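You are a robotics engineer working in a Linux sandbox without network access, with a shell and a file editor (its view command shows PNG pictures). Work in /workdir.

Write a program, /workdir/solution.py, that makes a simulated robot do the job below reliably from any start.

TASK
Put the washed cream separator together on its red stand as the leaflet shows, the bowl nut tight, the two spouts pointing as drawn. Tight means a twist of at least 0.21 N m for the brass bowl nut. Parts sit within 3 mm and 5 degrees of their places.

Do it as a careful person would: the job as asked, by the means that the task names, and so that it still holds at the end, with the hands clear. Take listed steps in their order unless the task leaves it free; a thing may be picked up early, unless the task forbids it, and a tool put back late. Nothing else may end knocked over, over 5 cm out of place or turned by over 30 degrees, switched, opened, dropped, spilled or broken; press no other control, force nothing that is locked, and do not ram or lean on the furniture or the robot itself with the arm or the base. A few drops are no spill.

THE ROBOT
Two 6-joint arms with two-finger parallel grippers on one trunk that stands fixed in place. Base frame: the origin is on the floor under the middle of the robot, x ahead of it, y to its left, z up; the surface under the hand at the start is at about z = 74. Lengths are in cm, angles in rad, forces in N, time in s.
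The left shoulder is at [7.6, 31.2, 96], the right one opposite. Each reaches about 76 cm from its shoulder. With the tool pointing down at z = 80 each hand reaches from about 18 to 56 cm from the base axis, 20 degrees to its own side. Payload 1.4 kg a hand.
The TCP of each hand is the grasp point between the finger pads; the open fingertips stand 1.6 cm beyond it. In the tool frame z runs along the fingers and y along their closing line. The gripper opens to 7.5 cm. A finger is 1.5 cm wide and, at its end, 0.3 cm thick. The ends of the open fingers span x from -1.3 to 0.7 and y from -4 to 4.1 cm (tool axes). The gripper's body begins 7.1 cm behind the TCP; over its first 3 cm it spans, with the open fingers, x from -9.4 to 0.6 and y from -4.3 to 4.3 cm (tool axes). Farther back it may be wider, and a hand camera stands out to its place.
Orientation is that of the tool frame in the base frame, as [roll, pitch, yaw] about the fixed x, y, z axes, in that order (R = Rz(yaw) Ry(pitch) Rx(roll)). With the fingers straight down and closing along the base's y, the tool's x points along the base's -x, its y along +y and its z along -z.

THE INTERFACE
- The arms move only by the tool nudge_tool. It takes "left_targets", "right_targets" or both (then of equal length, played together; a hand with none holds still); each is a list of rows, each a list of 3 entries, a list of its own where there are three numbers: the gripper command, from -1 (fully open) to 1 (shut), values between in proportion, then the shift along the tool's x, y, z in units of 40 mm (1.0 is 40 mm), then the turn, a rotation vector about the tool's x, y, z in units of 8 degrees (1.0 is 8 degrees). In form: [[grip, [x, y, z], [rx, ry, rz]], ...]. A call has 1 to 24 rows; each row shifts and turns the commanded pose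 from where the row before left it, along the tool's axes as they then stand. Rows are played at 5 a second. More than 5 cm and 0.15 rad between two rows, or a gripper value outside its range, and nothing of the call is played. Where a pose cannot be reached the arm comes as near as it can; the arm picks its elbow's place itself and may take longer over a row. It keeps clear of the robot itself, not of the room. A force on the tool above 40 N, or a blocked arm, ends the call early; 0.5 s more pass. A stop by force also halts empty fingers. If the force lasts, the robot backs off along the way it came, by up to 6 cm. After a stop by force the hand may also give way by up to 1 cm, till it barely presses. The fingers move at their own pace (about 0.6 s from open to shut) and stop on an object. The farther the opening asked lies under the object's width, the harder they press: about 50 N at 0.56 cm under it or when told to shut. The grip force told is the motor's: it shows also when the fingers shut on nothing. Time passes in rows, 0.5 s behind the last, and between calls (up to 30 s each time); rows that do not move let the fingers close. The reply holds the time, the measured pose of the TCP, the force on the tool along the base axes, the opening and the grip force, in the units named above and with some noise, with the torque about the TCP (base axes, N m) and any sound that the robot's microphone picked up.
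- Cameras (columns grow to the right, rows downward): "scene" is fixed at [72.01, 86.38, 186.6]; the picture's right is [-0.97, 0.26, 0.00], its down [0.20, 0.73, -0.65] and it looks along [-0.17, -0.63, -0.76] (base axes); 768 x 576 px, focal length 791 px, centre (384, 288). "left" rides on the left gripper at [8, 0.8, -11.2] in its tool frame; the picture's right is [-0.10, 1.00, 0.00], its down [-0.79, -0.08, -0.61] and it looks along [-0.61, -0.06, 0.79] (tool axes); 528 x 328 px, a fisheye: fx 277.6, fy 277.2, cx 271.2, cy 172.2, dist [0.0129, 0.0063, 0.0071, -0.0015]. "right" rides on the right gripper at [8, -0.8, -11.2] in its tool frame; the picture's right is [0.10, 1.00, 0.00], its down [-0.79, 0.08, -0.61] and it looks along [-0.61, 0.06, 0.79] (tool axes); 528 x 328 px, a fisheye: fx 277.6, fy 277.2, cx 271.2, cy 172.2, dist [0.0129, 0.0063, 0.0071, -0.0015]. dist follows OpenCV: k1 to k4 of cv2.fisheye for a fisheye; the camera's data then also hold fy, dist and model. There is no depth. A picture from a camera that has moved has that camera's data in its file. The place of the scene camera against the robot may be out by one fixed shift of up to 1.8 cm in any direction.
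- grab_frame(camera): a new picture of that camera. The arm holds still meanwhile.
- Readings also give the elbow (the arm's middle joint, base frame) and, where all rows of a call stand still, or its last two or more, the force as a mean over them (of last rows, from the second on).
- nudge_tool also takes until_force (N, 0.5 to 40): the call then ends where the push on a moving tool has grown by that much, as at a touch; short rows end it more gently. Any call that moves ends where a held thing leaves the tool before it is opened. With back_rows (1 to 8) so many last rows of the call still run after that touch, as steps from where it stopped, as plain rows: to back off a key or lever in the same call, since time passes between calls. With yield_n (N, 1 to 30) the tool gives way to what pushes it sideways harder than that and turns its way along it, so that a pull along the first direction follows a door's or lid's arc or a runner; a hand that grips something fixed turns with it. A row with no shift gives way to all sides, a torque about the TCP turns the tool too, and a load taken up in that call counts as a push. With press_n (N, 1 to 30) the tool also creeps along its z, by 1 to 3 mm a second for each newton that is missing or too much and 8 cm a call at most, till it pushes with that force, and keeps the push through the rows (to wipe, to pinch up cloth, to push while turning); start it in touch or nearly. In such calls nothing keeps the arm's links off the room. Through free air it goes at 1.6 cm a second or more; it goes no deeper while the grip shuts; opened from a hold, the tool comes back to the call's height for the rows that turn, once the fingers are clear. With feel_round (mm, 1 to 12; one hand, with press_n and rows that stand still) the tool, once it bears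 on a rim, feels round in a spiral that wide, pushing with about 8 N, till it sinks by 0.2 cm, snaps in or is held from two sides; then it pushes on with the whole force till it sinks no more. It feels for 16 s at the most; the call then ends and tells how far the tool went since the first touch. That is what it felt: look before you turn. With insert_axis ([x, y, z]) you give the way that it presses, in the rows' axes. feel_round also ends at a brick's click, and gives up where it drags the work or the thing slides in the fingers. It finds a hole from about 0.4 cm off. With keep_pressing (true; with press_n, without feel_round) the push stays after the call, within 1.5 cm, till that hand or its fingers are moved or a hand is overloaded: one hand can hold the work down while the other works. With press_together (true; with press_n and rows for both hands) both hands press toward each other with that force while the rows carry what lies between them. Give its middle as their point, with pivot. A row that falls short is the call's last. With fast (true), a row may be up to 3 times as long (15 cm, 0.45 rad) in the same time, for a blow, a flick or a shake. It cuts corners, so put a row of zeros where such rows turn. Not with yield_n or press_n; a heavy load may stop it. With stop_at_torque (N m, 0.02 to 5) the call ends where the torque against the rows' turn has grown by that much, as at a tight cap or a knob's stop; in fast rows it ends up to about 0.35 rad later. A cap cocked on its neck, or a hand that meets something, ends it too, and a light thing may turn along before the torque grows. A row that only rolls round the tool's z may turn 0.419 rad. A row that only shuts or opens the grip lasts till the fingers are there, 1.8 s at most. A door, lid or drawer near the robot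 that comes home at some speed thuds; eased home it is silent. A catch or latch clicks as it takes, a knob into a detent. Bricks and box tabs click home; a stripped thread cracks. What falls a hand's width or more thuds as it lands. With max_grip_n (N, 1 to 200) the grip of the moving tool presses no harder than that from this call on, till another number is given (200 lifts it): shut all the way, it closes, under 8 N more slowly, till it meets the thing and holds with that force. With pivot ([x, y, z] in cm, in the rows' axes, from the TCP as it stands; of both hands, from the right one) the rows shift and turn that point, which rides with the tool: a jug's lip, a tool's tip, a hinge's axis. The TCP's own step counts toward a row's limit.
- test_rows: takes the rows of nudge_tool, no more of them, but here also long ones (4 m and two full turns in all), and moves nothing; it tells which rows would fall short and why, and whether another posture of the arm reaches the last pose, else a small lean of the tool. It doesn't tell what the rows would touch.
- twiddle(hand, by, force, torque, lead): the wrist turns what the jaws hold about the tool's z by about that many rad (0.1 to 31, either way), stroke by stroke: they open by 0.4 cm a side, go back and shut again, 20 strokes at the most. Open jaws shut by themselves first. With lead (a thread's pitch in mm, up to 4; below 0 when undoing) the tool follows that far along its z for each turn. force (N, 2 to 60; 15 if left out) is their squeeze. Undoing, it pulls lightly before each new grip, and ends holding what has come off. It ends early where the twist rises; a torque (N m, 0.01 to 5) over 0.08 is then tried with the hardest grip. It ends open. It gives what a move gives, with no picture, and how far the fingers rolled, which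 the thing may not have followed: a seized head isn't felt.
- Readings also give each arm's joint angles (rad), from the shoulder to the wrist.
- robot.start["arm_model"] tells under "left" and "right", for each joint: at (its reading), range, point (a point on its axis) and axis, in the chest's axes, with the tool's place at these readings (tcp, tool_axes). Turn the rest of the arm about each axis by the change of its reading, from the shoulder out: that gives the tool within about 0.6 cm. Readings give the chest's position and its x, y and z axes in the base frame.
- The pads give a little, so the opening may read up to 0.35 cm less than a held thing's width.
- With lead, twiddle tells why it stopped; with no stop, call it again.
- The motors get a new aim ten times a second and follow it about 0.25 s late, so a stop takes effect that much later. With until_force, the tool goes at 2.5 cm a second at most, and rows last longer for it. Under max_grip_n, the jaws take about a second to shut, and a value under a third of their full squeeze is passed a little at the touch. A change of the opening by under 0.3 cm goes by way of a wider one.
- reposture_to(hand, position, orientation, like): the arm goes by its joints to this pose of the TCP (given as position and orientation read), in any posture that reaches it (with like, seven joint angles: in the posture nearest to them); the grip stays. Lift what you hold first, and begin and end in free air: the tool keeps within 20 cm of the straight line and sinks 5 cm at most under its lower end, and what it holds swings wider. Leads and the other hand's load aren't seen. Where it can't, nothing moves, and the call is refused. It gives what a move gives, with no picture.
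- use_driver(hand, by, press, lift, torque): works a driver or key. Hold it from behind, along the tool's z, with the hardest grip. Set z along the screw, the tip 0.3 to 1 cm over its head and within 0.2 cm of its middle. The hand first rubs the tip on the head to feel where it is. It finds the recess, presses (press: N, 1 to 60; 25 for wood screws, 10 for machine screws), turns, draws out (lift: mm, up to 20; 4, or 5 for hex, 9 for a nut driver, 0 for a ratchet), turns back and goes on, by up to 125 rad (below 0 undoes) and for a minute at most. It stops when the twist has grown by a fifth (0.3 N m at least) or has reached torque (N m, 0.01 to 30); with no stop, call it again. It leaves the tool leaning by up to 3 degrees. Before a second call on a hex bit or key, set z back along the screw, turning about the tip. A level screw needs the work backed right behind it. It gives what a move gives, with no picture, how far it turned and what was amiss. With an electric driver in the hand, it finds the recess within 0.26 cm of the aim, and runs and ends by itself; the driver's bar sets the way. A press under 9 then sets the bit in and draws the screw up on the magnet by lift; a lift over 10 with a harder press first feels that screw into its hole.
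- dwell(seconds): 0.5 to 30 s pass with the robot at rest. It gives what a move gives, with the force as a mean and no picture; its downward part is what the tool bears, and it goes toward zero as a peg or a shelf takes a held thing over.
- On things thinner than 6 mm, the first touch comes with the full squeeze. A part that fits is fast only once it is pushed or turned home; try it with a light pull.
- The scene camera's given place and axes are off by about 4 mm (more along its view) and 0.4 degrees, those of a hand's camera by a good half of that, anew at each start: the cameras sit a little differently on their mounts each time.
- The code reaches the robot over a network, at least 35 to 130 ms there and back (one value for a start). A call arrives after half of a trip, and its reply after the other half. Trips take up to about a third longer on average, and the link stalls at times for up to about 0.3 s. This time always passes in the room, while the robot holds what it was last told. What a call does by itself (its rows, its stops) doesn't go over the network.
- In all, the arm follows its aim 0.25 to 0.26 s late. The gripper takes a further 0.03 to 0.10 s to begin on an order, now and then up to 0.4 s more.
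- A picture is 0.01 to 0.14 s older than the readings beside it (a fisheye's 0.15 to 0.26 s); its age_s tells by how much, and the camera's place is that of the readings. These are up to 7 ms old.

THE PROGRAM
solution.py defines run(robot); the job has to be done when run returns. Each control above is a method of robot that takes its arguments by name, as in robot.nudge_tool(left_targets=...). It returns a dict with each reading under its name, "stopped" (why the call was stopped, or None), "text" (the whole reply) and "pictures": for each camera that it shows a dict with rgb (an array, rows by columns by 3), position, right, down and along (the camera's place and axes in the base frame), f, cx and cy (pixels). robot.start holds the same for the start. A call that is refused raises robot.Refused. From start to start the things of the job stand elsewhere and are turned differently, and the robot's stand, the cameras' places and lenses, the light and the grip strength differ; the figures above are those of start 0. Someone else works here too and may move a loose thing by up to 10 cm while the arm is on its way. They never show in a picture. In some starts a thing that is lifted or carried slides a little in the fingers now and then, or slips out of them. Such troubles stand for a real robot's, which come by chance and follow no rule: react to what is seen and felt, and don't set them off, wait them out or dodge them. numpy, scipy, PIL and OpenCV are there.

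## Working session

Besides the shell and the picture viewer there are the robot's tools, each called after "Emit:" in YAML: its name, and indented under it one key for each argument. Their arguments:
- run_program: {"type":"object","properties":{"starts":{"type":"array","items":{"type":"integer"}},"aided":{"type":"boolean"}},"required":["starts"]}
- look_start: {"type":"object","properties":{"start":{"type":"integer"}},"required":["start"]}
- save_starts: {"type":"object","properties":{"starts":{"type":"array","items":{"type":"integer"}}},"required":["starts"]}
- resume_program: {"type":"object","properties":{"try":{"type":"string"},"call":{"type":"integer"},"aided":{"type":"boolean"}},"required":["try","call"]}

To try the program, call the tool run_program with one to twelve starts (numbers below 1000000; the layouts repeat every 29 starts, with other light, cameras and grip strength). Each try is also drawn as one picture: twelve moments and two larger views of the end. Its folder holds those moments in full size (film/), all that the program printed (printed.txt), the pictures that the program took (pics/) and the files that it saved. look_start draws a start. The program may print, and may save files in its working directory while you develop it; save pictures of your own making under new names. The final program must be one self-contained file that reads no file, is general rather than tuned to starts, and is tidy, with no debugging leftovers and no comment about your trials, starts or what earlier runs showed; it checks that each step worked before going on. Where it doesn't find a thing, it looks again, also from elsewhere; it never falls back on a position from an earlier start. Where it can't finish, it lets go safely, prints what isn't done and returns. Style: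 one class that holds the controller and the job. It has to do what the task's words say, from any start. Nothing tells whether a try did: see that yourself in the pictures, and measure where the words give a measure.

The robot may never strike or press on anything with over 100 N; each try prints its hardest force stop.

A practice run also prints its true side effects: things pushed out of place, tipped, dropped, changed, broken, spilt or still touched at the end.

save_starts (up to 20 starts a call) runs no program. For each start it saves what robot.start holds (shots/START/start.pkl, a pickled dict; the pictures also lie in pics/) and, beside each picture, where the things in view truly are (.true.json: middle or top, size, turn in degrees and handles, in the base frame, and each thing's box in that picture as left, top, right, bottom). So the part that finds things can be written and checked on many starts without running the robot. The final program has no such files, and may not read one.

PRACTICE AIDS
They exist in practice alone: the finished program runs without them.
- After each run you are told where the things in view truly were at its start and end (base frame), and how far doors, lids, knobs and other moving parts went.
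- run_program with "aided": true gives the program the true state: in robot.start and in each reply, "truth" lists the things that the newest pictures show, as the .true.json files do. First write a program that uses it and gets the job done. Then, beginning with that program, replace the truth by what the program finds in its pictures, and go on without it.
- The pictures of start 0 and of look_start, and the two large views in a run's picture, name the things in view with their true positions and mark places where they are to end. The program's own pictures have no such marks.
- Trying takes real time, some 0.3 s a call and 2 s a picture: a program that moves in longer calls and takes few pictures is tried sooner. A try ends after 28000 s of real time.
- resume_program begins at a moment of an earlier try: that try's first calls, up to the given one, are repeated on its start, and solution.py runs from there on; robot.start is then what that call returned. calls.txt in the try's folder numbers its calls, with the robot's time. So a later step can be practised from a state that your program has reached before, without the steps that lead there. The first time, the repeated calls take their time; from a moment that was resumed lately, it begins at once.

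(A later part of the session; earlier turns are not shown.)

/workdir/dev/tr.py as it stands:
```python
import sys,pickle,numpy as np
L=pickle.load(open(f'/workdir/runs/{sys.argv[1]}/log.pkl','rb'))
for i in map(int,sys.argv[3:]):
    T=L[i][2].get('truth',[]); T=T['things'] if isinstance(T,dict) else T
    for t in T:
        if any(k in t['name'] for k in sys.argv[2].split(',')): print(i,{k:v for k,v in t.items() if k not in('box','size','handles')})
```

View /workdir/v/a.jpg

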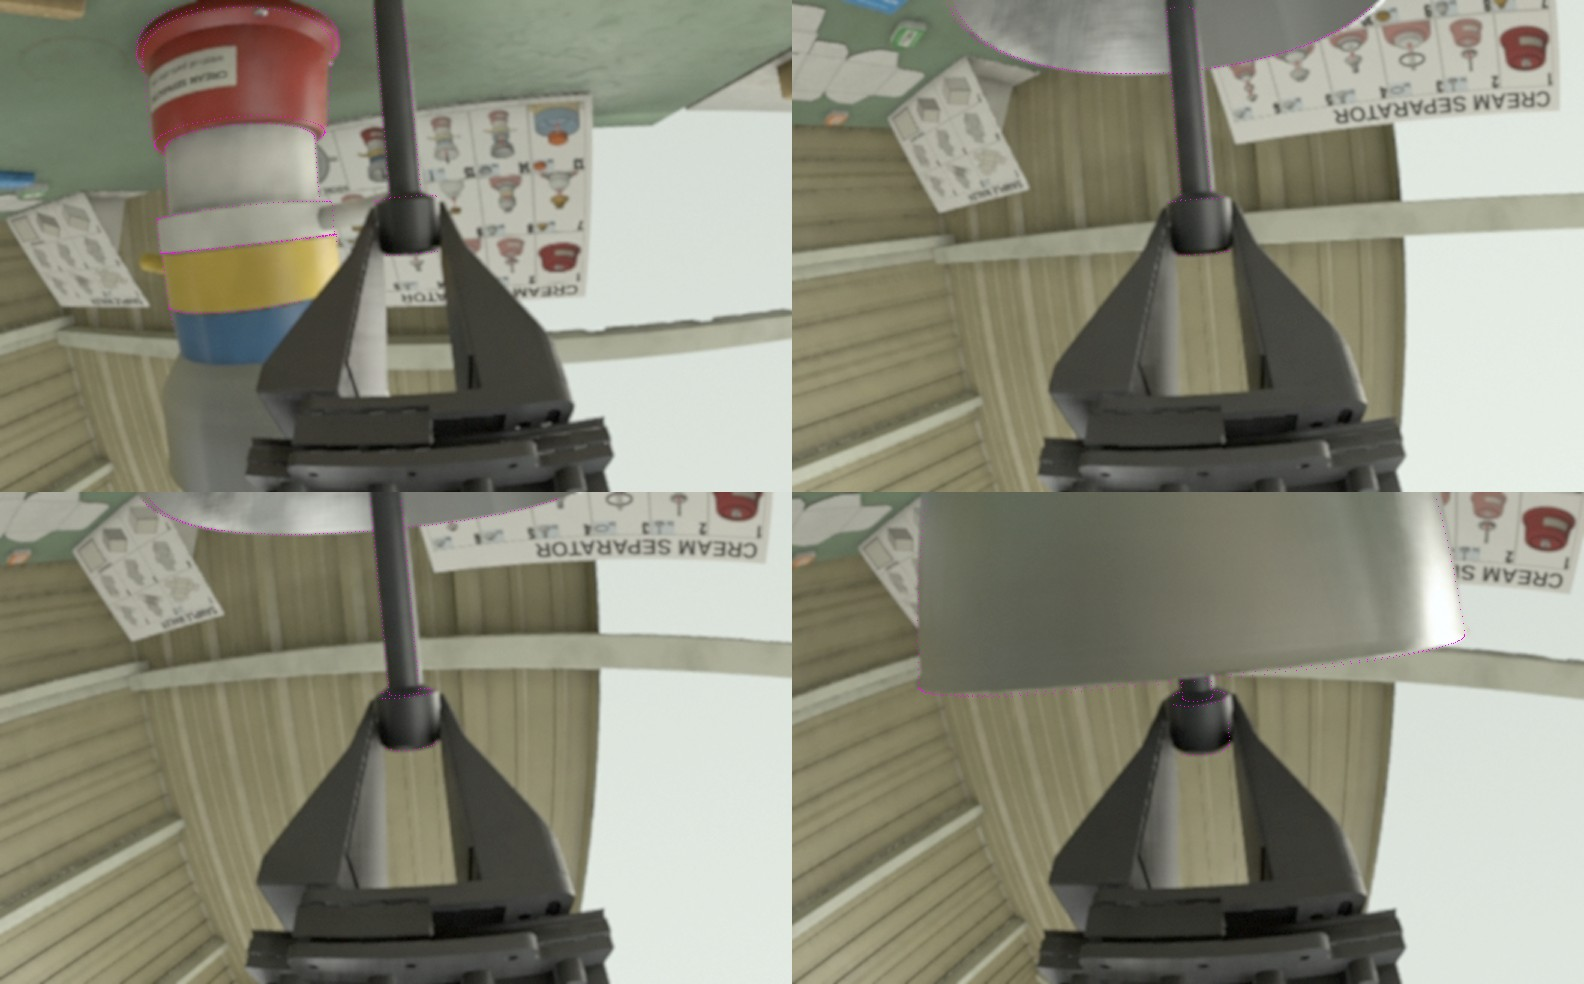

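View /workdir/v/b.jpg

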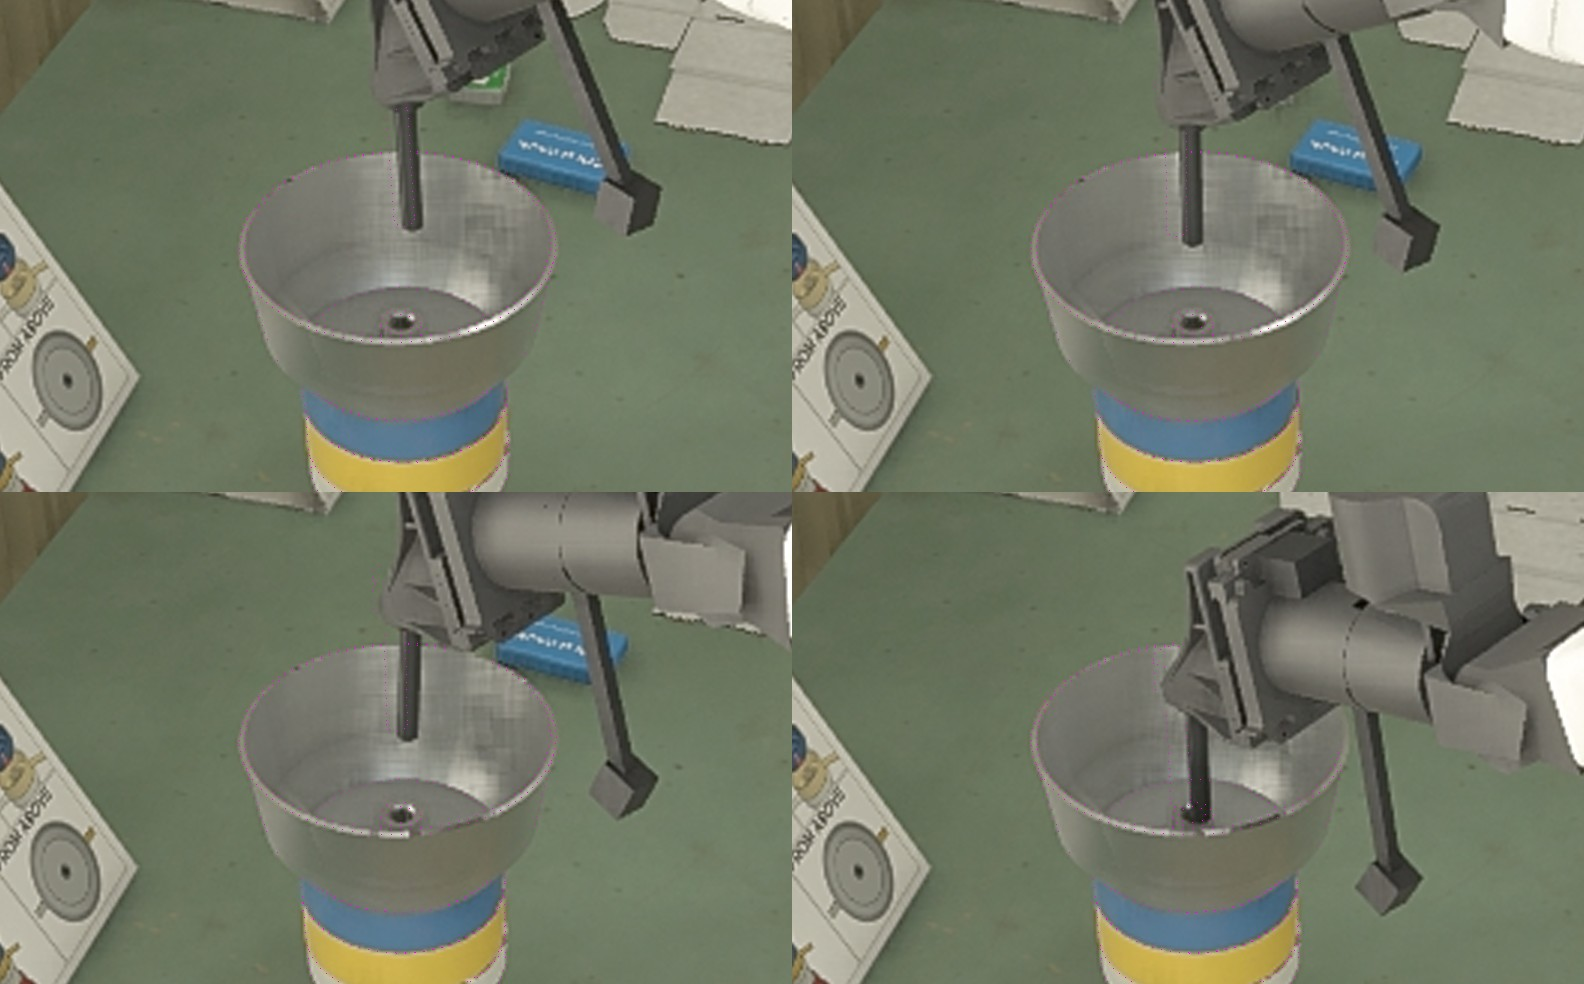

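```bash
cd /workdir; for s in 12 25 21 3; do echo == $s; awk '/STEP ring/{f=1} /STEP holder/{f=0} f' runs/026_start$s/trace.txt | grep -v route | cut -c1-190 | head -48; done
```

```text
== 12
STEP ring t 277
PLAN ring left cost 0.07 tilt 45 askew -2 floor 0.1 (-0.8 -0.0 1.5) 1.5s
48   l travel (42.3 10.5 79.4) miss (0.06 -0.05 0.02) (-0.2 -0.1 0.2) F(0 1 2) Tz0.02/-0.02 w7.48 g0.1 
49 LOOK left ok 11 lost [] True 0.62 ring(43.07 10.13 75.40) TRUE(0.63 -0.13 0.00) tilt0
50   l pick (42.4 10.5 77.8) miss (0.08 -0.00 -0.16) (-0.0 -0.1 -0.3) F(-2 2 3) Tz-0.02/-0.02 w7.48 g0.0 
51   l pick (42.4 10.5 76.9) miss (-0.02 0.02 0.11) (0.1 0.3 -0.0) F(0 -0 2) Tz0.03/-0.01 w7.48 g0.1 
52   l shut F(-2 0 1) Tz0.0/-0.05 w6.51 g9.1 
53   l pick (42.5 10.5 79.3) miss (-0.07 0.05 0.23) (0.0 0.0 0.0) F(1 0 -4) Tz0.0/0.0 w6.51 g9.4 
54 LOOK left ok 10 lost [] True 0.58 ring(43.19 10.05 77.74) lean0.1 TRUE(0.61 -0.15 -0.04) tilt0
55   l travel (56.8 8.2 93.9) miss (0.00 -0.15 -0.15) (-0.1 -0.1 -0.1) F(0 -0 1) Tz0.0/-0.01 w6.51 g9.4 
56 LOOK left ok 7 lost [] True 0.65 ring(57.50 7.96 92.74) lean0.1 TRUE(0.60 -0.06 -0.04) tilt0
57   l lower (56.8 8.2 92.4) miss (0.13 0.12 0.04) (-0.1 -0.2 0.2) F(-1 -0 2) Tz-0.04/-0.01 w6.51 g9.4 
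58 LOOK left ok 6 lost [] True 0.66 ring(57.34 7.90 91.00) lean0.1 TRUE(0.66 -0.00 -0.00) tilt0
59   l settle (56.8 8.2 92.3) miss (0.01 -0.03 0.19) (-0.1 -0.1 0.1) F(-0 0 1) Tz-0.02/0.0 w6.51 g9.9 
60   l settle (56.8 8.2 92.3) miss (-0.12 0.08 -0.11) (0.0 0.3 0.2) F(-4 2 0) Tz-0.03/-0.04 w6.51 g9.7 
61   l settle (56.8 8.2 92.3) miss (-0.11 -0.00 -0.03) (0.3 0.1 -0.1) F(1 -0 1) Tz0.01/-0.04 w6.51 g9.5 
62   l settle (56.8 8.2 92.3) miss (0.13 -0.06 0.32) (0.1 -0.3 -0.1) F(6 -2 0) Tz0.02/-0.05 w6.51 g9.4 
63   l lower (56.8 8.2 84.8) miss (0.01 0.16 -0.37) (-0.0 -0.0 -0.0) F(-1 1 2) Tz-0.02/-0.04 w6.51 g9.8 
64   l settle (56.8 8.2 84.7) miss (0.01 -0.02 0.00) (0.1 0.1 -0.2) F(0 0 2) Tz-0.03/0.01 w6.51 g9.0 
65   l lower (56.8 8.2 84.3) miss (0.13 -0.02 0.01) (0.0 -0.0 -0.1) F(1 0 2) Tz0.0/-0.02 w6.51 g8.8 
66   l lower (56.8 8.2 83.9) miss (-0.13 0.09 -0.17) (0.1 0.2 -0.2) F(-7 4 4) Tz-0.03/-0.02 w6.51 g9.0 
68   l lower (56.8 8.2 83.9) miss (-0.30 0.19 -0.18) (0.4 0.4 0.1) F(-6 3 1) Tz-0.01/0.0 w6.38 g13.7 
69 LOOK left ok 7 lost [] True 0.54 ring(57.68 7.78 82.92) lean4.0 TRUE(0.82 -0.08 -0.42) tilt4
LOWER ring True (0, 0)
70   l open F(-0 -0 2) Tz-0.02/-0.01 w7.49 g0.2 
71 LOOK left ok 7 lost [] True 0.55 ring(57.72 7.81 82.91) TRUE(0.78 -0.11 -0.41) tilt5
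MISFIT ring 1.74 (0.28 -0.11 0.33) lean (5.2) ring(57.72 7.81 82.91) TRUE(0.78 -0.11 -0.41) tilt5
72   l shut F(-6 2 1) Tz-0.02/-0.01 w6.8 g9.8 
PRINT Trying again: the ring has slipped out of the fingers.
74 LOOK left ok 7 lost [] True 0.31 ring(56.24 8.11 84.14) lean18.3 TRUE(2.36 -0.41 -1.84) tilt6
75   l travel (43.1 10.3 80.5) miss (0.08 -0.04 0.23) (-0.2 -0.8 0.1) F(-2 1 2) Tz-0.02/-0.02 w1.14 g20.6 
PRINT Trying again: the ring has slipped out of the fingers.
76   l open F(0 -0 0) Tz-0.01/0.0 w7.44 g0.0 
77   l recover (43.1 10.3 83.4) miss (0.01 0.01 0.13) (0.3 0.4 0.0) F(-0 -1 -3) Tz0.01/-0.01 w7.44 g0.1 
79   l travel (17.0 53.6 100.0) miss (0.10 -0.12 0.22) (-0.1 -0.0 -0.0) F(-2 -4 -1) Tz0.02/0.02 w7.44 g0.0 
80 LOOK scene ok 17 lost ['base0.20'] None - ring(57.35 8.02 82.60) TRUE(-11.75 1.28 -6.70) tilt6
81   l travel (39.7 12.1 95.7) miss (-0.12 0.17 0.24) (0.2 0.1 -0.3) F(-5 2 -2) Tz0.03/-0.02 w7.44 g0.0 
82 LOOK left ok 12 lost ['base0.18'] None - ring(57.37 8.04 82.60) TRUE(-11.77 1.26 -6.70) tilt6
PLAN ring left cost 0.07 tilt 45 askew -2 floor 0.1 (-0.8 -0.0 1.5) 0.9s
83   l travel (44.4 9.4 79.4) miss (-0.00 -0.04 0.24) (-0.3 -0.1 -0.2) F(0 -1 3) Tz-0.01/-0.01 w7.44 g0.2 
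84 LOOK left ok 9 lost ['ring0.18'] False 0.18 ring(45.12 9.02 75.40) TRUE(0.48 0.28 0.50) tilt6
85 LOOK scene ok 15 lost ['base0.18'] None - ring(45.12 9.02 75.40) TRUE(0.48 0.28 0.50) tilt6
PRINT Trying again: the ring is not where it was.
86   l travel (35.4 17.4 101.0) miss (0.04 0.02 0.12) (0.3 0.3 0.2) F(-3 1 -2) Tz-0.05/0.0 w7.44 g0.1 
87 LOOK left ok 12 lost ['base0.12'] None - ring(45.13 9.02 75.40) TRUE(0.47 0.28 0.50) tilt6
88   l travel (20.2 7.1 101.0) miss (0.02 -0.17 0.21) (0.3 0.1 -0.0) F(-2 2 -2) Tz0.02/0.01 w7.44 g0.0 
89 LOOK left ok 7 lost ['base0.14'] None - ring(45.13 9.01 75.40) TRUE(0.47 0.29 0.50) tilt6
90   l travel (30.8 19.4 101.0) miss (0.13 -0.10 0.23) (0.4 0.3 0.2) F(-2 1 -1) Tz-0.05/0.01 w7.44 g0.1 
== 25
STEP ring t 190
PLAN ring right cost 0.07 tilt 45 askew -0 floor 0.1 (-0.8 -0.0 1.5) 1.5s
53   l travel (17.0 53.6 100.0) miss (0.13 0.03 -0.06) (-0.4 0.0 0.0) F(-2 -3 -2) Tz0.01/-0.02 w7.53 g0.0 
55   r travel (30.6 -0.4 79.4) miss (-0.05 -0.01 -0.16) (0.0 0.1 0.1) F(0 -0 3) Tz-0.04/0.03 w7.49 g0.1 
56 LOOK right ok 9 lost [] True 0.48 ring(31.15 0.15 75.37) TRUE(-0.15 0.05 0.03) tilt0
57   r pick (30.6 -0.4 77.7) miss (0.03 0.02 0.07) (0.2 -0.1 -0.0) F(-3 -2 2) Tz0.0/-0.02 w7.49 g0.0 
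58   r pick (30.6 -0.4 76.9) miss (-0.04 -0.00 0.01) (0.0 0.1 -0.0) F(0 0 2) Tz-0.03/0.0 w7.49 g0.0 
59   r shut F(-0 -0 0) Tz-0.03/0.03 w6.52 g12.9 
60   r pick (30.7 -0.4 79.4) miss (0.04 -0.01 -0.08) (-0.1 0.1 -0.0) F(-1 -0 -1) Tz-0.01/0.0 w6.52 g13.4 
61 LOOK right ok 7 lost [] True 0.57 ring(31.17 0.12 78.02) lean0.3 TRUE(-0.17 0.08 -0.02) tilt0
PRINT Trying again: the ring has slipped out of the fingers.
63   r open F(0 -1 -0) Tz0.01/-0.02 w7.46 g0.0 
64   r recover (33.1 -0.6 100.1) miss (0.01 0.05 0.11) (-0.0 0.1 0.1) F(1 3 -1) Tz0.01/-0.01 w7.46 g0.1 
66   r travel (17.0 -53.6 100.0) miss (0.35 0.06 -0.07) (0.1 0.1 0.4) F(0 3 -2) Tz0.02/0.02 w7.46 g0.1 
67 LOOK scene ok 16 lost [] None - ring(48.26 -2.06 82.59) TRUE(-17.26 2.06 -7.19) tilt0
69   l travel (31.2 2.9 95.7) miss (0.18 -0.18 0.18) (-0.6 -0.2 -0.2) F(-3 2 -2) Tz0.02/0.0 w7.53 g0.0 
70 LOOK left ok 7 lost [] None - ring(48.23 -2.01 82.59) TRUE(-17.23 2.01 -7.19) tilt0
PLAN ring right cost 0.06 tilt 45 askew -0 floor 0.1 (-0.8 -0.0 1.5) 1.1s
71   l travel (17.0 53.6 100.0) miss (0.01 -0.11 -0.12) (-0.5 -0.1 0.2) F(-0 -0 -1) Tz-0.01/0.0 w7.53 g0.0 
73   r travel (30.7 -0.4 79.4) miss (0.19 0.23 0.06) (0.2 -0.6 0.4) F(-1 -2 3) Tz-0.01/0.01 w7.46 g0.1 
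74 LOOK right ok 9 lost [] True 0.54 ring(31.17 0.13 75.41) TRUE(-0.17 -0.13 -0.01) tilt0
75   r pick (30.7 -0.5 77.8) miss (-0.08 -0.05 -0.01) (-0.0 -0.1 0.2) F(-0 -0 3) Tz-0.06/-0.02 w7.46 g0.0 
76   r pick (30.7 -0.5 76.9) miss (0.02 -0.05 -0.04) (-0.1 -0.1 0.1) F(2 1 -2) Tz0.04/0.02 w7.46 g0.0 
77   r shut F(0 -1 -0) Tz-0.02/0.01 w6.48 g12.8 
78   r pick (30.7 -0.3 79.5) miss (-0.01 0.01 0.08) (-0.0 0.0 0.1) F(-0 0 -2) Tz0.02/0.06 w6.48 g13.7 
79 LOOK right ok 7 lost [] True 0.56 ring(31.17 0.05 77.82) lean0.1 TRUE(-0.17 -0.05 -0.02) tilt0
80   r travel (47.8 -2.3 94.2) miss (0.15 0.21 0.05) (0.1 -0.2 -0.1) F(-3 -1 0) Tz0.01/0.0 w6.48 g13.1 
81 LOOK right ok 11 lost [] True 0.68 ring(47.92 -2.17 92.50) lean0.2 TRUE(-0.12 0.07 -0.10) tilt0
82   r lower (47.9 -2.3 92.6) miss (0.06 0.02 -0.15) (-0.0 -0.2 0.1) F(0 0 2) Tz0.02/0.01 w6.48 g12.5 
83 LOOK right ok 11 lost [] True 0.67 ring(48.14 -2.01 91.22) lean0.1 TRUE(-0.04 0.11 -0.12) tilt0
84   r settle (47.9 -2.3 92.5) miss (-0.01 0.03 0.08) (0.0 -0.2 0.1) F(-2 0 1) Tz0.0/0.02 w6.48 g12.1 
85   r lower (47.9 -2.3 85.0) miss (-0.03 -0.11 -0.10) (-0.0 0.2 0.0) F(-0 -0 2) Tz0.01/0.02 w6.48 g13.0 
86   r settle (47.9 -2.3 84.9) miss (0.02 -0.04 0.06) (0.1 0.1 0.0) F(-1 -1 2) Tz-0.01/0.0 w6.48 g13.3 
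87   r lower (47.9 -2.3 84.5) miss (0.02 0.05 0.06) (0.2 -0.1 0.1) F(-2 -1 1) Tz0.01/0.0 w6.48 g13.2 
88   r lower (47.9 -2.3 84.1) miss (0.01 -0.04 -0.12) (-0.1 0.1 0.0) F(-1 -1 6) Tz0.0/0.01 w6.48 g12.3 
90   r lower (47.9 -2.3 84.1) miss (-0.00 -0.05 -0.16) (-0.2 0.1 -0.0) F(0 1 4) Tz-0.01/-0.01 w6.48 g13.5 
91 LOOK right ok 9 lost [] True 0.58 ring(48.20 -2.03 82.76) lean2.3 TRUE(0.00 0.13 -0.26) tilt2
LOWER ring True (0, 0)
92   r open F(-3 -1 0) Tz-0.01/0.02 w7.5 g0.0 
93 LOOK right ok 9 lost [] True 0.51 ring(48.26 -1.95 82.67) TRUE(-0.06 0.05 -0.17) tilt2
MISFIT ring 1.42 (0.01 0.12 0.13) lean (4.3) ring(48.26 -1.95 82.67) TRUE(-0.06 0.05 -0.17) tilt2
94   r shut F(-3 -1 0) Tz0.03/-0.03 w6.44 g7.4 
95   r put (47.9 -2.3 94.1) miss (0.08 0.09 0.17) (0.1 -0.1 0.1) F(-0 2 -1) Tz-0.02/-0.01 w6.44 g7.7 
96   r travel (47.8 -2.3 94.1) miss (0.19 0.10 0.18) (0.1 -0.7 0.1) F(4 3 1) Tz0.0/0.0 w6.44 g7.4 
97 LOOK right ok 11 lost [] True 0.69 ring(47.78 -2.26 92.34) lean1.7 TRUE(-0.08 0.06 -0.24) tilt1
98   r lower (48.0 -2.2 92.7) miss (-0.03 -0.04 -0.38) (-0.3 0.6 0.1) F(-3 -2 -1) Tz0.01/-0.01 w6.44 g8.1 
99 LOOK right ok 11 lost [] True 0.70 ring(48.23 -1.98 91.54) lean0.8 TRUE(-0.03 -0.02 -0.04) tilt1
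100   r settle (48.1 -2.2 92.5) miss (-0.07 0.07 0.07) (-0.0 -0.0 0.1) F(-4 -2 0) Tz0.01/-0.01 w6.44 g7.4 
== 21
STEP ring t 242
PLAN ring right cost 0.07 tilt 45 askew 1 floor 0.1 (-0.8 -0.0 1.5) 0.6s
59   l travel (17.0 53.6 100.0) miss (-0.07 -0.08 -0.13) (0.1 0.0 -0.1) F(-2 -1 -1) Tz0.01/-0.01 w7.5 g0.1 
61   r travel (37.4 6.6 79.3) miss (0.02 0.14 0.08) (0.2 -0.0 -0.0) F(-2 -2 1) Tz-0.02/0.05 w7.48 g0.1 
62 LOOK right ok 7 lost [] True 0.55 ring(37.82 7.16 75.37) TRUE(-0.82 -0.56 0.03) tilt0
63   r pick (37.3 6.6 77.8) miss (-0.07 -0.05 -0.09) (0.2 -0.1 0.1) F(-2 -2 1) Tz-0.01/0.0 w7.48 g0.1 
64   r pick (37.3 6.6 76.9) miss (-0.08 -0.05 -0.08) (0.0 0.0 0.1) F(-1 0 2) Tz0.02/0.02 w7.48 g0.1 
65   r shut F(-2 -1 1) Tz-0.01/0.03 w6.39 g13.2 
66   r pick (37.3 6.7 79.4) miss (-0.01 -0.00 0.17) (-0.0 0.0 -0.0) F(1 0 -2) Tz0.01/0.05 w6.39 g13.6 
67 LOOK right ok 8 lost [] True 0.57 ring(37.84 7.26 77.72) lean0.6 TRUE(-0.74 -0.56 -0.12) tilt1
68   r travel (53.4 8.1 94.0) miss (-0.19 -0.06 -0.13) (-0.3 0.1 -0.1) F(-5 -4 -1) Tz-0.01/0.05 w6.39 g12.8 
69 LOOK right ok 8 lost [] True 0.59 ring(54.16 8.68 92.72) lean0.7 TRUE(-0.66 -0.38 -0.12) tilt1
70   r lower (53.2 8.0 92.5) miss (0.20 0.16 0.31) (0.6 -0.4 0.1) F(4 2 0) Tz0.04/0.04 w6.39 g13.3 
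71 LOOK right ok 9 lost [] True 0.61 ring(53.67 8.20 90.77) lean0.7 TRUE(-0.67 -0.40 -0.27) tilt1
72   r settle (53.2 7.9 92.4) miss (-0.05 -0.01 -0.09) (-0.0 0.2 0.1) F(3 2 2) Tz-0.01/0.05 w6.39 g13.5 
73   r settle (53.2 7.9 92.4) miss (0.05 0.12 0.16) (-0.1 -0.1 0.1) F(-1 -0 -1) Tz-0.02/0.01 w6.39 g13.1 
74   r settle (53.2 7.9 92.4) miss (-0.14 -0.14 -0.39) (-0.4 0.5 -0.1) F(1 -0 1) Tz0.03/0.05 w6.39 g12.9 
75   r settle (53.2 7.9 92.4) miss (0.07 0.01 -0.00) (0.1 -0.2 -0.1) F(3 3 2) Tz-0.01/-0.02 w6.39 g13.3 
76   r lower (53.2 7.9 84.9) miss (0.08 -0.02 -0.01) (0.1 -0.1 -0.0) F(-0 1 1) Tz0.02/0.03 w6.39 g13.2 
77   r settle (53.2 7.9 84.8) miss (0.02 0.03 0.17) (0.2 -0.2 -0.0) F(-4 -4 0) Tz0.0/0.04 w6.39 g13.3 
78   r settle (53.2 7.9 84.8) miss (-0.10 -0.07 0.03) (-0.1 0.1 0.1) F(2 2 0) Tz0.03/0.03 w6.39 g13.8 
79   r settle (53.2 7.9 84.8) miss (0.04 0.04 0.27) (0.1 -0.1 -0.1) F(5 4 -1) Tz0.04/0.03 w6.39 g13.2 
80   r settle (53.2 7.9 84.8) miss (-0.03 -0.02 -0.01) (-0.1 0.2 0.1) F(1 1 -2) Tz0.01/0.0 w6.39 g13.2 
81   r lower (53.2 7.9 84.4) miss (0.02 0.07 -0.16) (-0.1 0.0 -0.0) F(3 3 -0) Tz0.01/0.05 w6.39 g13.3 
82   r lower (53.2 7.9 84.0) miss (-0.04 -0.04 -0.32) (-0.2 0.3 -0.0) F(0 1 3) Tz-0.01/0.01 w6.39 g13.9 
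84   r lower (53.2 7.9 84.0) miss (-0.06 -0.06 -0.26) (-0.3 0.6 0.1) F(2 1 2) Tz0.04/0.05 w6.39 g13.5 
85 LOOK right ok 9 lost [] True 0.55 ring(53.84 8.49 82.85) lean0.5 TRUE(-0.74 -0.39 -0.05) tilt0
LOWER ring True (0, 0)
86   r open F(-4 -3 0) Tz0.01/0.01 w7.49 g0.0 
87 LOOK right ok 9 lost [] True 0.44 ring(53.81 8.42 82.58) TRUE(-0.71 -0.32 0.02) tilt0
MISFIT ring 0.78 (-0.03 -0.01 -0.03) lean (2.3) ring(53.81 8.42 82.58) TRUE(-0.71 -0.32 0.02) tilt0
88   r withdraw (53.3 8.0 93.6) miss (-0.05 -0.00 0.39) (0.2 -0.3 0.0) F(3 1 -2) Tz0.0/0.04 w7.49 g0.1 
CK 1 88
== 3
STEP ring t 208
PLAN ring left cost 0.07 tilt 45 askew 2 floor 0.1 (-0.8 -0.0 1.5) 1.4s
46   l travel (34.7 4.4 79.4) miss (0.28 -0.08 -0.06) (-0.4 -0.1 0.1) F(-2 2 2) Tz-0.01/-0.03 w7.5 g0.1 
47 LOOK left ok 10 lost [] True 0.65 ring(35.30 3.84 75.41) TRUE(-0.50 -0.24 -0.01) tilt0
48   l pick (34.7 4.3 77.8) miss (-0.15 -0.08 0.01) (0.2 0.1 -0.3) F(-1 1 2) Tz0.02/0.03 w7.5 g0.1 
49   l settle (34.7 4.3 77.8) miss (-0.14 0.16 -0.05) (0.3 0.3 -0.0) F(-2 2 2) Tz0.01/-0.01 w7.5 g0.0 
50   l settle (34.7 4.3 77.8) miss (-0.04 0.06 0.04) (0.1 -0.1 -0.0) F(0 -1 -2) Tz0.01/0.01 w7.5 g0.0 
51   l pick (34.7 4.3 76.9) miss (0.09 -0.12 -0.03) (-0.2 -0.3 -0.1) F(-0 -0 2) Tz0.01/0.02 w7.5 g0.0 
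52   l settle (34.7 4.3 76.9) miss (0.10 -0.09 0.08) (-0.1 -0.1 0.1) F(-2 2 3) Tz0.06/0.03 w7.5 g0.0 
53   l settle (34.7 4.3 76.9) miss (-0.13 0.08 -0.04) (0.0 0.1 0.0) F(-2 2 2) Tz0.0/0.0 w7.5 g0.1 
54   l shut F(-0 0 0) Tz0.0/-0.02 w6.41 g14.0 
55   l pick (34.8 4.2 79.5) miss (0.04 0.01 0.20) (0.0 0.0 0.0) F(-1 0 -2) Tz-0.03/-0.02 w6.41 g13.8 
56 LOOK left ok 10 lost [] True 0.54 ring(35.17 3.97 77.88) lean1.5 TRUE(-0.17 -0.37 -0.28) tilt2
57   l travel (53.3 3.4 94.0) miss (0.21 -0.10 -0.01) (-0.2 -0.1 0.1) F(3 -1 2) Tz-0.04/0.0 w6.41 g13.8 
58 LOOK left ok 8 lost [] True 0.58 ring(53.64 3.30 92.55) lean0.6 TRUE(-0.34 -0.30 -0.25) tilt1
59   l lower (53.1 3.5 92.6) miss (-0.10 -0.06 -0.15) (-0.3 0.3 -0.2) F(1 0 2) Tz-0.03/-0.01 w6.41 g14.0 
60 LOOK left ok 8 lost [] True 0.64 ring(53.85 3.19 91.28) lean0.7 TRUE(-0.45 -0.29 -0.18) tilt1
61   l settle (53.0 3.6 92.4) miss (-0.05 -0.00 0.01) (0.1 0.0 -0.0) F(0 -1 1) Tz0.01/0.01 w6.41 g13.5 
62   l lower (53.0 3.6 85.0) miss (0.06 0.09 -0.10) (0.2 0.0 -0.2) F(-0 0 1) Tz0.01/0.01 w6.41 g13.6 
63   l settle (53.0 3.6 84.8) miss (0.09 0.05 0.15) (0.4 -0.5 0.1) F(-2 1 1) Tz0.03/0.02 w6.41 g13.3 
64   l settle (53.0 3.6 84.8) miss (0.07 0.05 0.14) (0.2 -0.2 0.1) F(3 -2 0) Tz0.01/0.05 w6.41 g13.8 
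65   l settle (53.0 3.6 84.8) miss (-0.01 0.01 0.05) (0.2 -0.1 -0.0) F(-2 1 -2) Tz-0.04/0.01 w6.41 g13.1 
66   l lower (53.0 3.6 84.5) miss (-0.14 0.01 -0.33) (-0.1 0.4 -0.1) F(-1 1 1) Tz0.02/0.03 w6.41 g13.7 
67   l lower (53.0 3.6 84.1) miss (-0.08 -0.02 -0.33) (-0.3 0.2 -0.0) F(-2 1 2) Tz-0.01/0.01 w6.41 g13.7 
69   l lower (53.0 3.6 84.1) miss (-0.16 0.07 -0.33) (-0.1 0.5 0.0) F(-2 1 2) Tz0.02/0.02 w6.42 g13.5 
70 LOOK left ok 7 lost [] True 0.55 ring(53.71 3.09 82.95) lean2.0 TRUE(-0.41 -0.29 -0.25) tilt2
LOWER ring True (0, 0)
71   l open F(2 -2 0) Tz0.02/-0.04 w7.5 g0.1 
72 LOOK left ok 7 lost [] True 0.58 ring(53.65 3.09 82.88) TRUE(-0.45 -0.29 -0.38) tilt3
MISFIT ring 1.17 (0.03 -0.06 0.30) lean (3.5) ring(53.65 3.09 82.88) TRUE(-0.45 -0.29 -0.38) tilt3
73   l shut F(-0 -0 1) Tz0.01/0.0 w6.4 g13.5 
74   l put (53.1 3.6 94.1) miss (0.04 -0.02 0.02) (0.0 0.0 0.0) F(1 -1 -2) Tz0.0/-0.01 w6.4 g13.9 
75   l travel (52.9 3.6 94.1) miss (0.15 -0.15 0.08) (-0.6 -0.3 0.1) F(4 -2 0) Tz0.01/-0.05 w6.4 g13.7 
76 LOOK left ok 8 lost [] True 0.65 ring(53.45 3.34 92.44) lean1.1 TRUE(-0.55 -0.34 -0.24) tilt1
77   l lower (52.9 3.6 92.6) miss (0.02 -0.01 -0.28) (0.4 0.3 0.2) F(0 0 2) Tz-0.01/-0.01 w6.4 g13.8 
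78 LOOK left ok 8 lost [] True 0.64 ring(53.59 3.13 91.46) lean0.5 TRUE(-0.49 -0.33 -0.16) tilt1
79   l settle (52.9 3.6 92.4) miss (0.01 0.00 -0.00) (0.2 0.1 -0.1) F(0 -0 1) Tz-0.02/0.02 w6.4 g13.5 
80   l lower (52.9 3.6 85.0) miss (-0.05 0.16 -0.01) (0.1 -0.1 0.0) F(-1 -0 2) Tz-0.01/-0.01 w6.4 g13.8 
81   l settle (52.9 3.6 84.8) miss (0.01 0.04 -0.04) (0.1 -0.1 -0.1) F(0 1 2) Tz0.02/0.01 w6.4 g13.8 
82   l lower (52.9 3.6 84.5) miss (0.00 -0.00 0.07) (0.1 -0.1 -0.1) F(0 -1 2) Tz0.03/0.02 w6.4 g13.6 
83   l lower (52.9 3.6 84.1) miss (-0.04 0.05 -0.11) (0.1 -0.1 -0.1) F(-1 -0 2) Tz0.01/0.01 w6.4 g13.3 
85   l lower (52.9 3.6 84.1) miss (-0.05 0.08 -0.07) (-0.0 0.3 -0.1) F(-3 2 2) Tz0.02/0.01 w6.4 g13.4 
86 LOOK left ok 7 lost [] True 0.50 ring(53.62 3.11 82.70) lean0.1 TRUE(-0.52 -0.21 -0.10) tilt0
LOWER ring True (0, 0)
87   l open F(-1 0 1) Tz0.03/0.02 w7.51 g0.2 
88 LOOK left ok 7 lost [] True 0.52 ring(53.62 3.13 82.67) TRUE(-0.52 -0.23 -0.07) tilt0
MISFIT ring 0.27 (-0.00 0.03 0.08) lean (0.4) ring(53.62 3.13 82.67) TRUE(-0.52 -0.23 -0.07) tilt0
89   l withdraw (53.0 3.5 93.5) miss (0.06 -0.10 0.24) (0.0 0.0 -0.1) F(0 0 -2) Tz0.01/0.04 w7.51 g0.0 
```

```bash
cd /workdir; python dev/tr.py 026_start25 base,ring,stand 83 91 93 97| cut -c1-250; python dev/tr.py 026_start12 base,ring 58 69 71 74 | cut -c1-250; python dev/tr.py 026_start3 base,ring 60 70 72 76 86 88 | cut -c1-250; python dev/tr.py 026_start21 base,ring 71 85 87 | cut -c1-250; awk '/STEP ring/{f=1} /STEP holder/{f=0} f' runs/026_start25/trace.txt | grep -v route | cut -c1-190 | tail -16
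```

```text
83 {'name': 'bowl base', 'centre': [48.0, -2.0, 86.2], 'yaw': 26.0, 'tilt': 0, 'foot_top_z': [81.8, 90.6]}
83 {'name': 'black sealing ring', 'centre': [48.1, -1.9, 91.4], 'yaw': -119.0, 'tilt': 0, 'foot_top_z': [91.1, 91.7]}
91 {'name': 'bowl base', 'centre': [48.0, -2.0, 86.2], 'yaw': 26.0, 'tilt': 0, 'foot_top_z': [81.8, 90.6]}
91 {'name': 'black sealing ring', 'centre': [48.2, -1.9, 83.0], 'yaw': -119.0, 'tilt': 2, 'foot_top_z': [82.5, 83.4]}
93 {'name': 'bowl base', 'centre': [48.0, -2.0, 86.2], 'yaw': 26.0, 'tilt': 0, 'foot_top_z': [81.8, 90.6]}
93 {'name': 'black sealing ring', 'centre': [48.2, -1.9, 83.0], 'yaw': -119.0, 'tilt': 2, 'foot_top_z': [82.5, 83.4]}
97 {'name': 'bowl base', 'centre': [48.0, -2.0, 86.2], 'yaw': 25.0, 'tilt': 0, 'foot_top_z': [81.8, 90.6]}
97 {'name': 'black sealing ring', 'centre': [47.7, -2.2, 92.5], 'yaw': -115.0, 'tilt': 1, 'foot_top_z': [92.1, 92.9]}
58 {'name': 'bowl base', 'centre': [58.1, 7.9, 86.2], 'yaw': 53.0, 'tilt': 0, 'foot_top_z': [81.8, 90.6]}
58 {'name': 'black sealing ring', 'centre': [58.0, 7.9, 91.2], 'yaw': -77.0, 'tilt': 0, 'foot_top_z': [91.0, 91.5]}
69 {'name': 'bowl base', 'centre': [58.1, 7.9, 86.2], 'yaw': 58.0, 'tilt': 0, 'foot_top_z': [81.8, 90.6]}
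69 {'name': 'black sealing ring', 'centre': [58.5, 7.7, 83.1], 'yaw': -80.0, 'tilt': 4, 'foot_top_z': [82.5, 83.7]}
71 {'name': 'bowl base', 'centre': [58.1, 8.0, 86.2], 'yaw': 59.0, 'tilt': 0, 'foot_top_z': [81.8, 90.6]}
71 {'name': 'black sealing ring', 'centre': [58.5, 7.7, 83.1], 'yaw': -80.0, 'tilt': 5, 'foot_top_z': [82.5, 83.7]}
74 {'name': 'bowl base', 'centre': [58.0, 8.0, 86.2], 'yaw': 51.0, 'tilt': 0, 'foot_top_z': [81.8, 90.6]}
74 {'name': 'black sealing ring', 'centre': [58.6, 7.7, 83.1], 'yaw': -82.0, 'tilt': 6, 'foot_top_z': [82.3, 83.8]}
60 {'name': 'bowl base', 'centre': [53.1, 3.0, 86.2], 'yaw': -44.0, 'tilt': 0, 'foot_top_z': [81.8, 90.6]}
60 {'name': 'black sealing ring', 'centre': [53.4, 2.9, 91.4], 'yaw': -85.0, 'tilt': 1, 'foot_top_z': [91.1, 91.7]}
70 {'name': 'bowl base', 'centre': [53.1, 3.0, 86.2], 'yaw': -44.0, 'tilt': 0, 'foot_top_z': [81.8, 90.6]}
70 {'name': 'black sealing ring', 'centre': [53.3, 2.8, 83.1], 'yaw': -85.0, 'tilt': 2, 'foot_top_z': [82.7, 83.5]}
72 {'name': 'bowl base', 'centre': [53.1, 3.0, 86.2], 'yaw': -44.0, 'tilt': 0, 'foot_top_z': [81.8, 90.6]}
72 {'name': 'black sealing ring', 'centre': [53.2, 2.8, 83.0], 'yaw': -86.0, 'tilt': 3, 'foot_top_z': [82.5, 83.5]}
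76 {'name': 'bowl base', 'centre': [53.1, 3.0, 86.2], 'yaw': -44.0, 'tilt': 0, 'foot_top_z': [81.8, 90.6]}
76 {'name': 'black sealing ring', 'centre': [52.9, 3.0, 92.6], 'yaw': -85.0, 'tilt': 1, 'foot_top_z': [92.2, 92.9]}
86 {'name': 'bowl base', 'centre': [53.1, 3.0, 86.2], 'yaw': -44.0, 'tilt': 0, 'foot_top_z': [81.8, 90.6]}
86 {'name': 'black sealing ring', 'centre': [53.1, 2.9, 82.9], 'yaw': -85.0, 'tilt': 0, 'foot_top_z': [82.6, 83.2]}
88 {'name': 'bowl base', 'centre': [53.1, 3.0, 86.2], 'yaw': -44.0, 'tilt': 0, 'foot_top_z': [81.8, 90.6]}
88 {'name': 'black sealing ring', 'centre': [53.1, 2.9, 82.8], 'yaw': -85.0, 'tilt': 0, 'foot_top_z': [82.6, 83.1]}
71 {'name': 'bowl base', 'centre': [53.0, 8.0, 86.2], 'yaw': -116.0, 'tilt': 0, 'foot_top_z': [81.8, 90.6]}
71 {'name': 'black sealing ring', 'centre': [53.0, 7.8, 90.9], 'yaw': -83.0, 'tilt': 1, 'foot_top_z': [90.5, 91.2]}
85 {'name': 'bowl base', 'centre': [53.0, 8.0, 86.2], 'yaw': -117.0, 'tilt': 1, 'foot_top_z': [81.7, 90.7]}
85 {'name': 'black sealing ring', 'centre': [53.1, 8.1, 83.0], 'yaw': -83.0, 'tilt': 0, 'foot_top_z': [82.8, 83.3]}
87 {'name': 'bowl base', 'centre': [53.1, 8.0, 86.2], 'yaw': -117.0, 'tilt': 0, 'foot_top_z': [81.8, 90.6]}
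87 {'name': 'black sealing ring', 'centre': [53.1, 8.1, 82.8], 'yaw': -83.0, 'tilt': 0, 'foot_top_z': [82.6, 83.1]}
101   r settle (48.1 -2.2 92.5) miss (-0.05 0.04 0.06) (-0.0 -0.0 0.0) F(-2 -2 -2) Tz0.0/-0.01 w6.44 g7.6 
102   r lower (48.1 -2.2 85.1) miss (0.17 0.02 -0.07) (0.3 -0.4 -0.0) F(0 -0 1) Tz0.05/0.0 w6.44 g7.5 
103   r settle (48.1 -2.2 84.9) miss (0.04 0.06 -0.04) (0.1 -0.0 0.1) F(-1 -1 2) Tz-0.03/0.02 w6.44 g7.5 
104   r settle (48.1 -2.2 84.9) miss (0.06 0.02 0.14) (0.2 -0.2 0.0) F(-4 -2 -1) Tz0.0/0.0 w6.44 g7.4 
105   r settle (48.1 -2.2 84.9) miss (-0.11 0.02 0.02) (-0.1 0.1 -0.0) F(0 -0 0) Tz0.0/0.01 w6.44 g7.1 
106   r settle (48.1 -2.2 84.9) miss (0.03 0.02 0.12) (-0.0 -0.0 -0.2) F(3 2 -1) Tz0.01/0.0 w6.44 g7.9 
107   r lower (48.1 -2.2 84.6) miss (-0.03 -0.03 -0.25) (-0.1 0.2 -0.1) F(0 1 1) Tz-0.05/0.05 w6.44 g7.5 
108   r lower (48.1 -2.2 84.2) miss (-0.07 -0.08 -0.15) (-0.3 0.4 -0.2) F(-2 -1 5) Tz-0.02/0.0 w6.44 g7.9 
110   r lower (48.1 -2.2 84.2) miss (-0.06 -0.19 -0.15) (-0.2 0.6 -0.1) F(2 -0 3) Tz0.01/-0.01 w6.44 g7.3 
111 LOOK right ok 9 lost [] True 0.58 ring(48.20 -1.96 82.77) lean2.5 TRUE(-0.00 0.06 -0.27) tilt3
LOWER ring True (0, 0)
112   r open F(0 -1 1) Tz-0.02/-0.03 w7.52 g0.1 
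113 LOOK right ok 9 lost [] True 0.57 ring(48.21 -1.99 82.77) TRUE(-0.01 0.09 -0.27) tilt3
MISFIT ring 0.89 (-0.04 0.08 0.24) lean (2.7) ring(48.21 -1.99 82.77) TRUE(-0.01 0.09 -0.27) tilt3
114   r withdraw (48.1 -2.1 93.6) miss (-0.13 -0.08 0.19) (-0.1 0.1 -0.1) F(1 -0 -2) Tz-0.02/0.04 w7.52 g0.0 
CK 1 114
```

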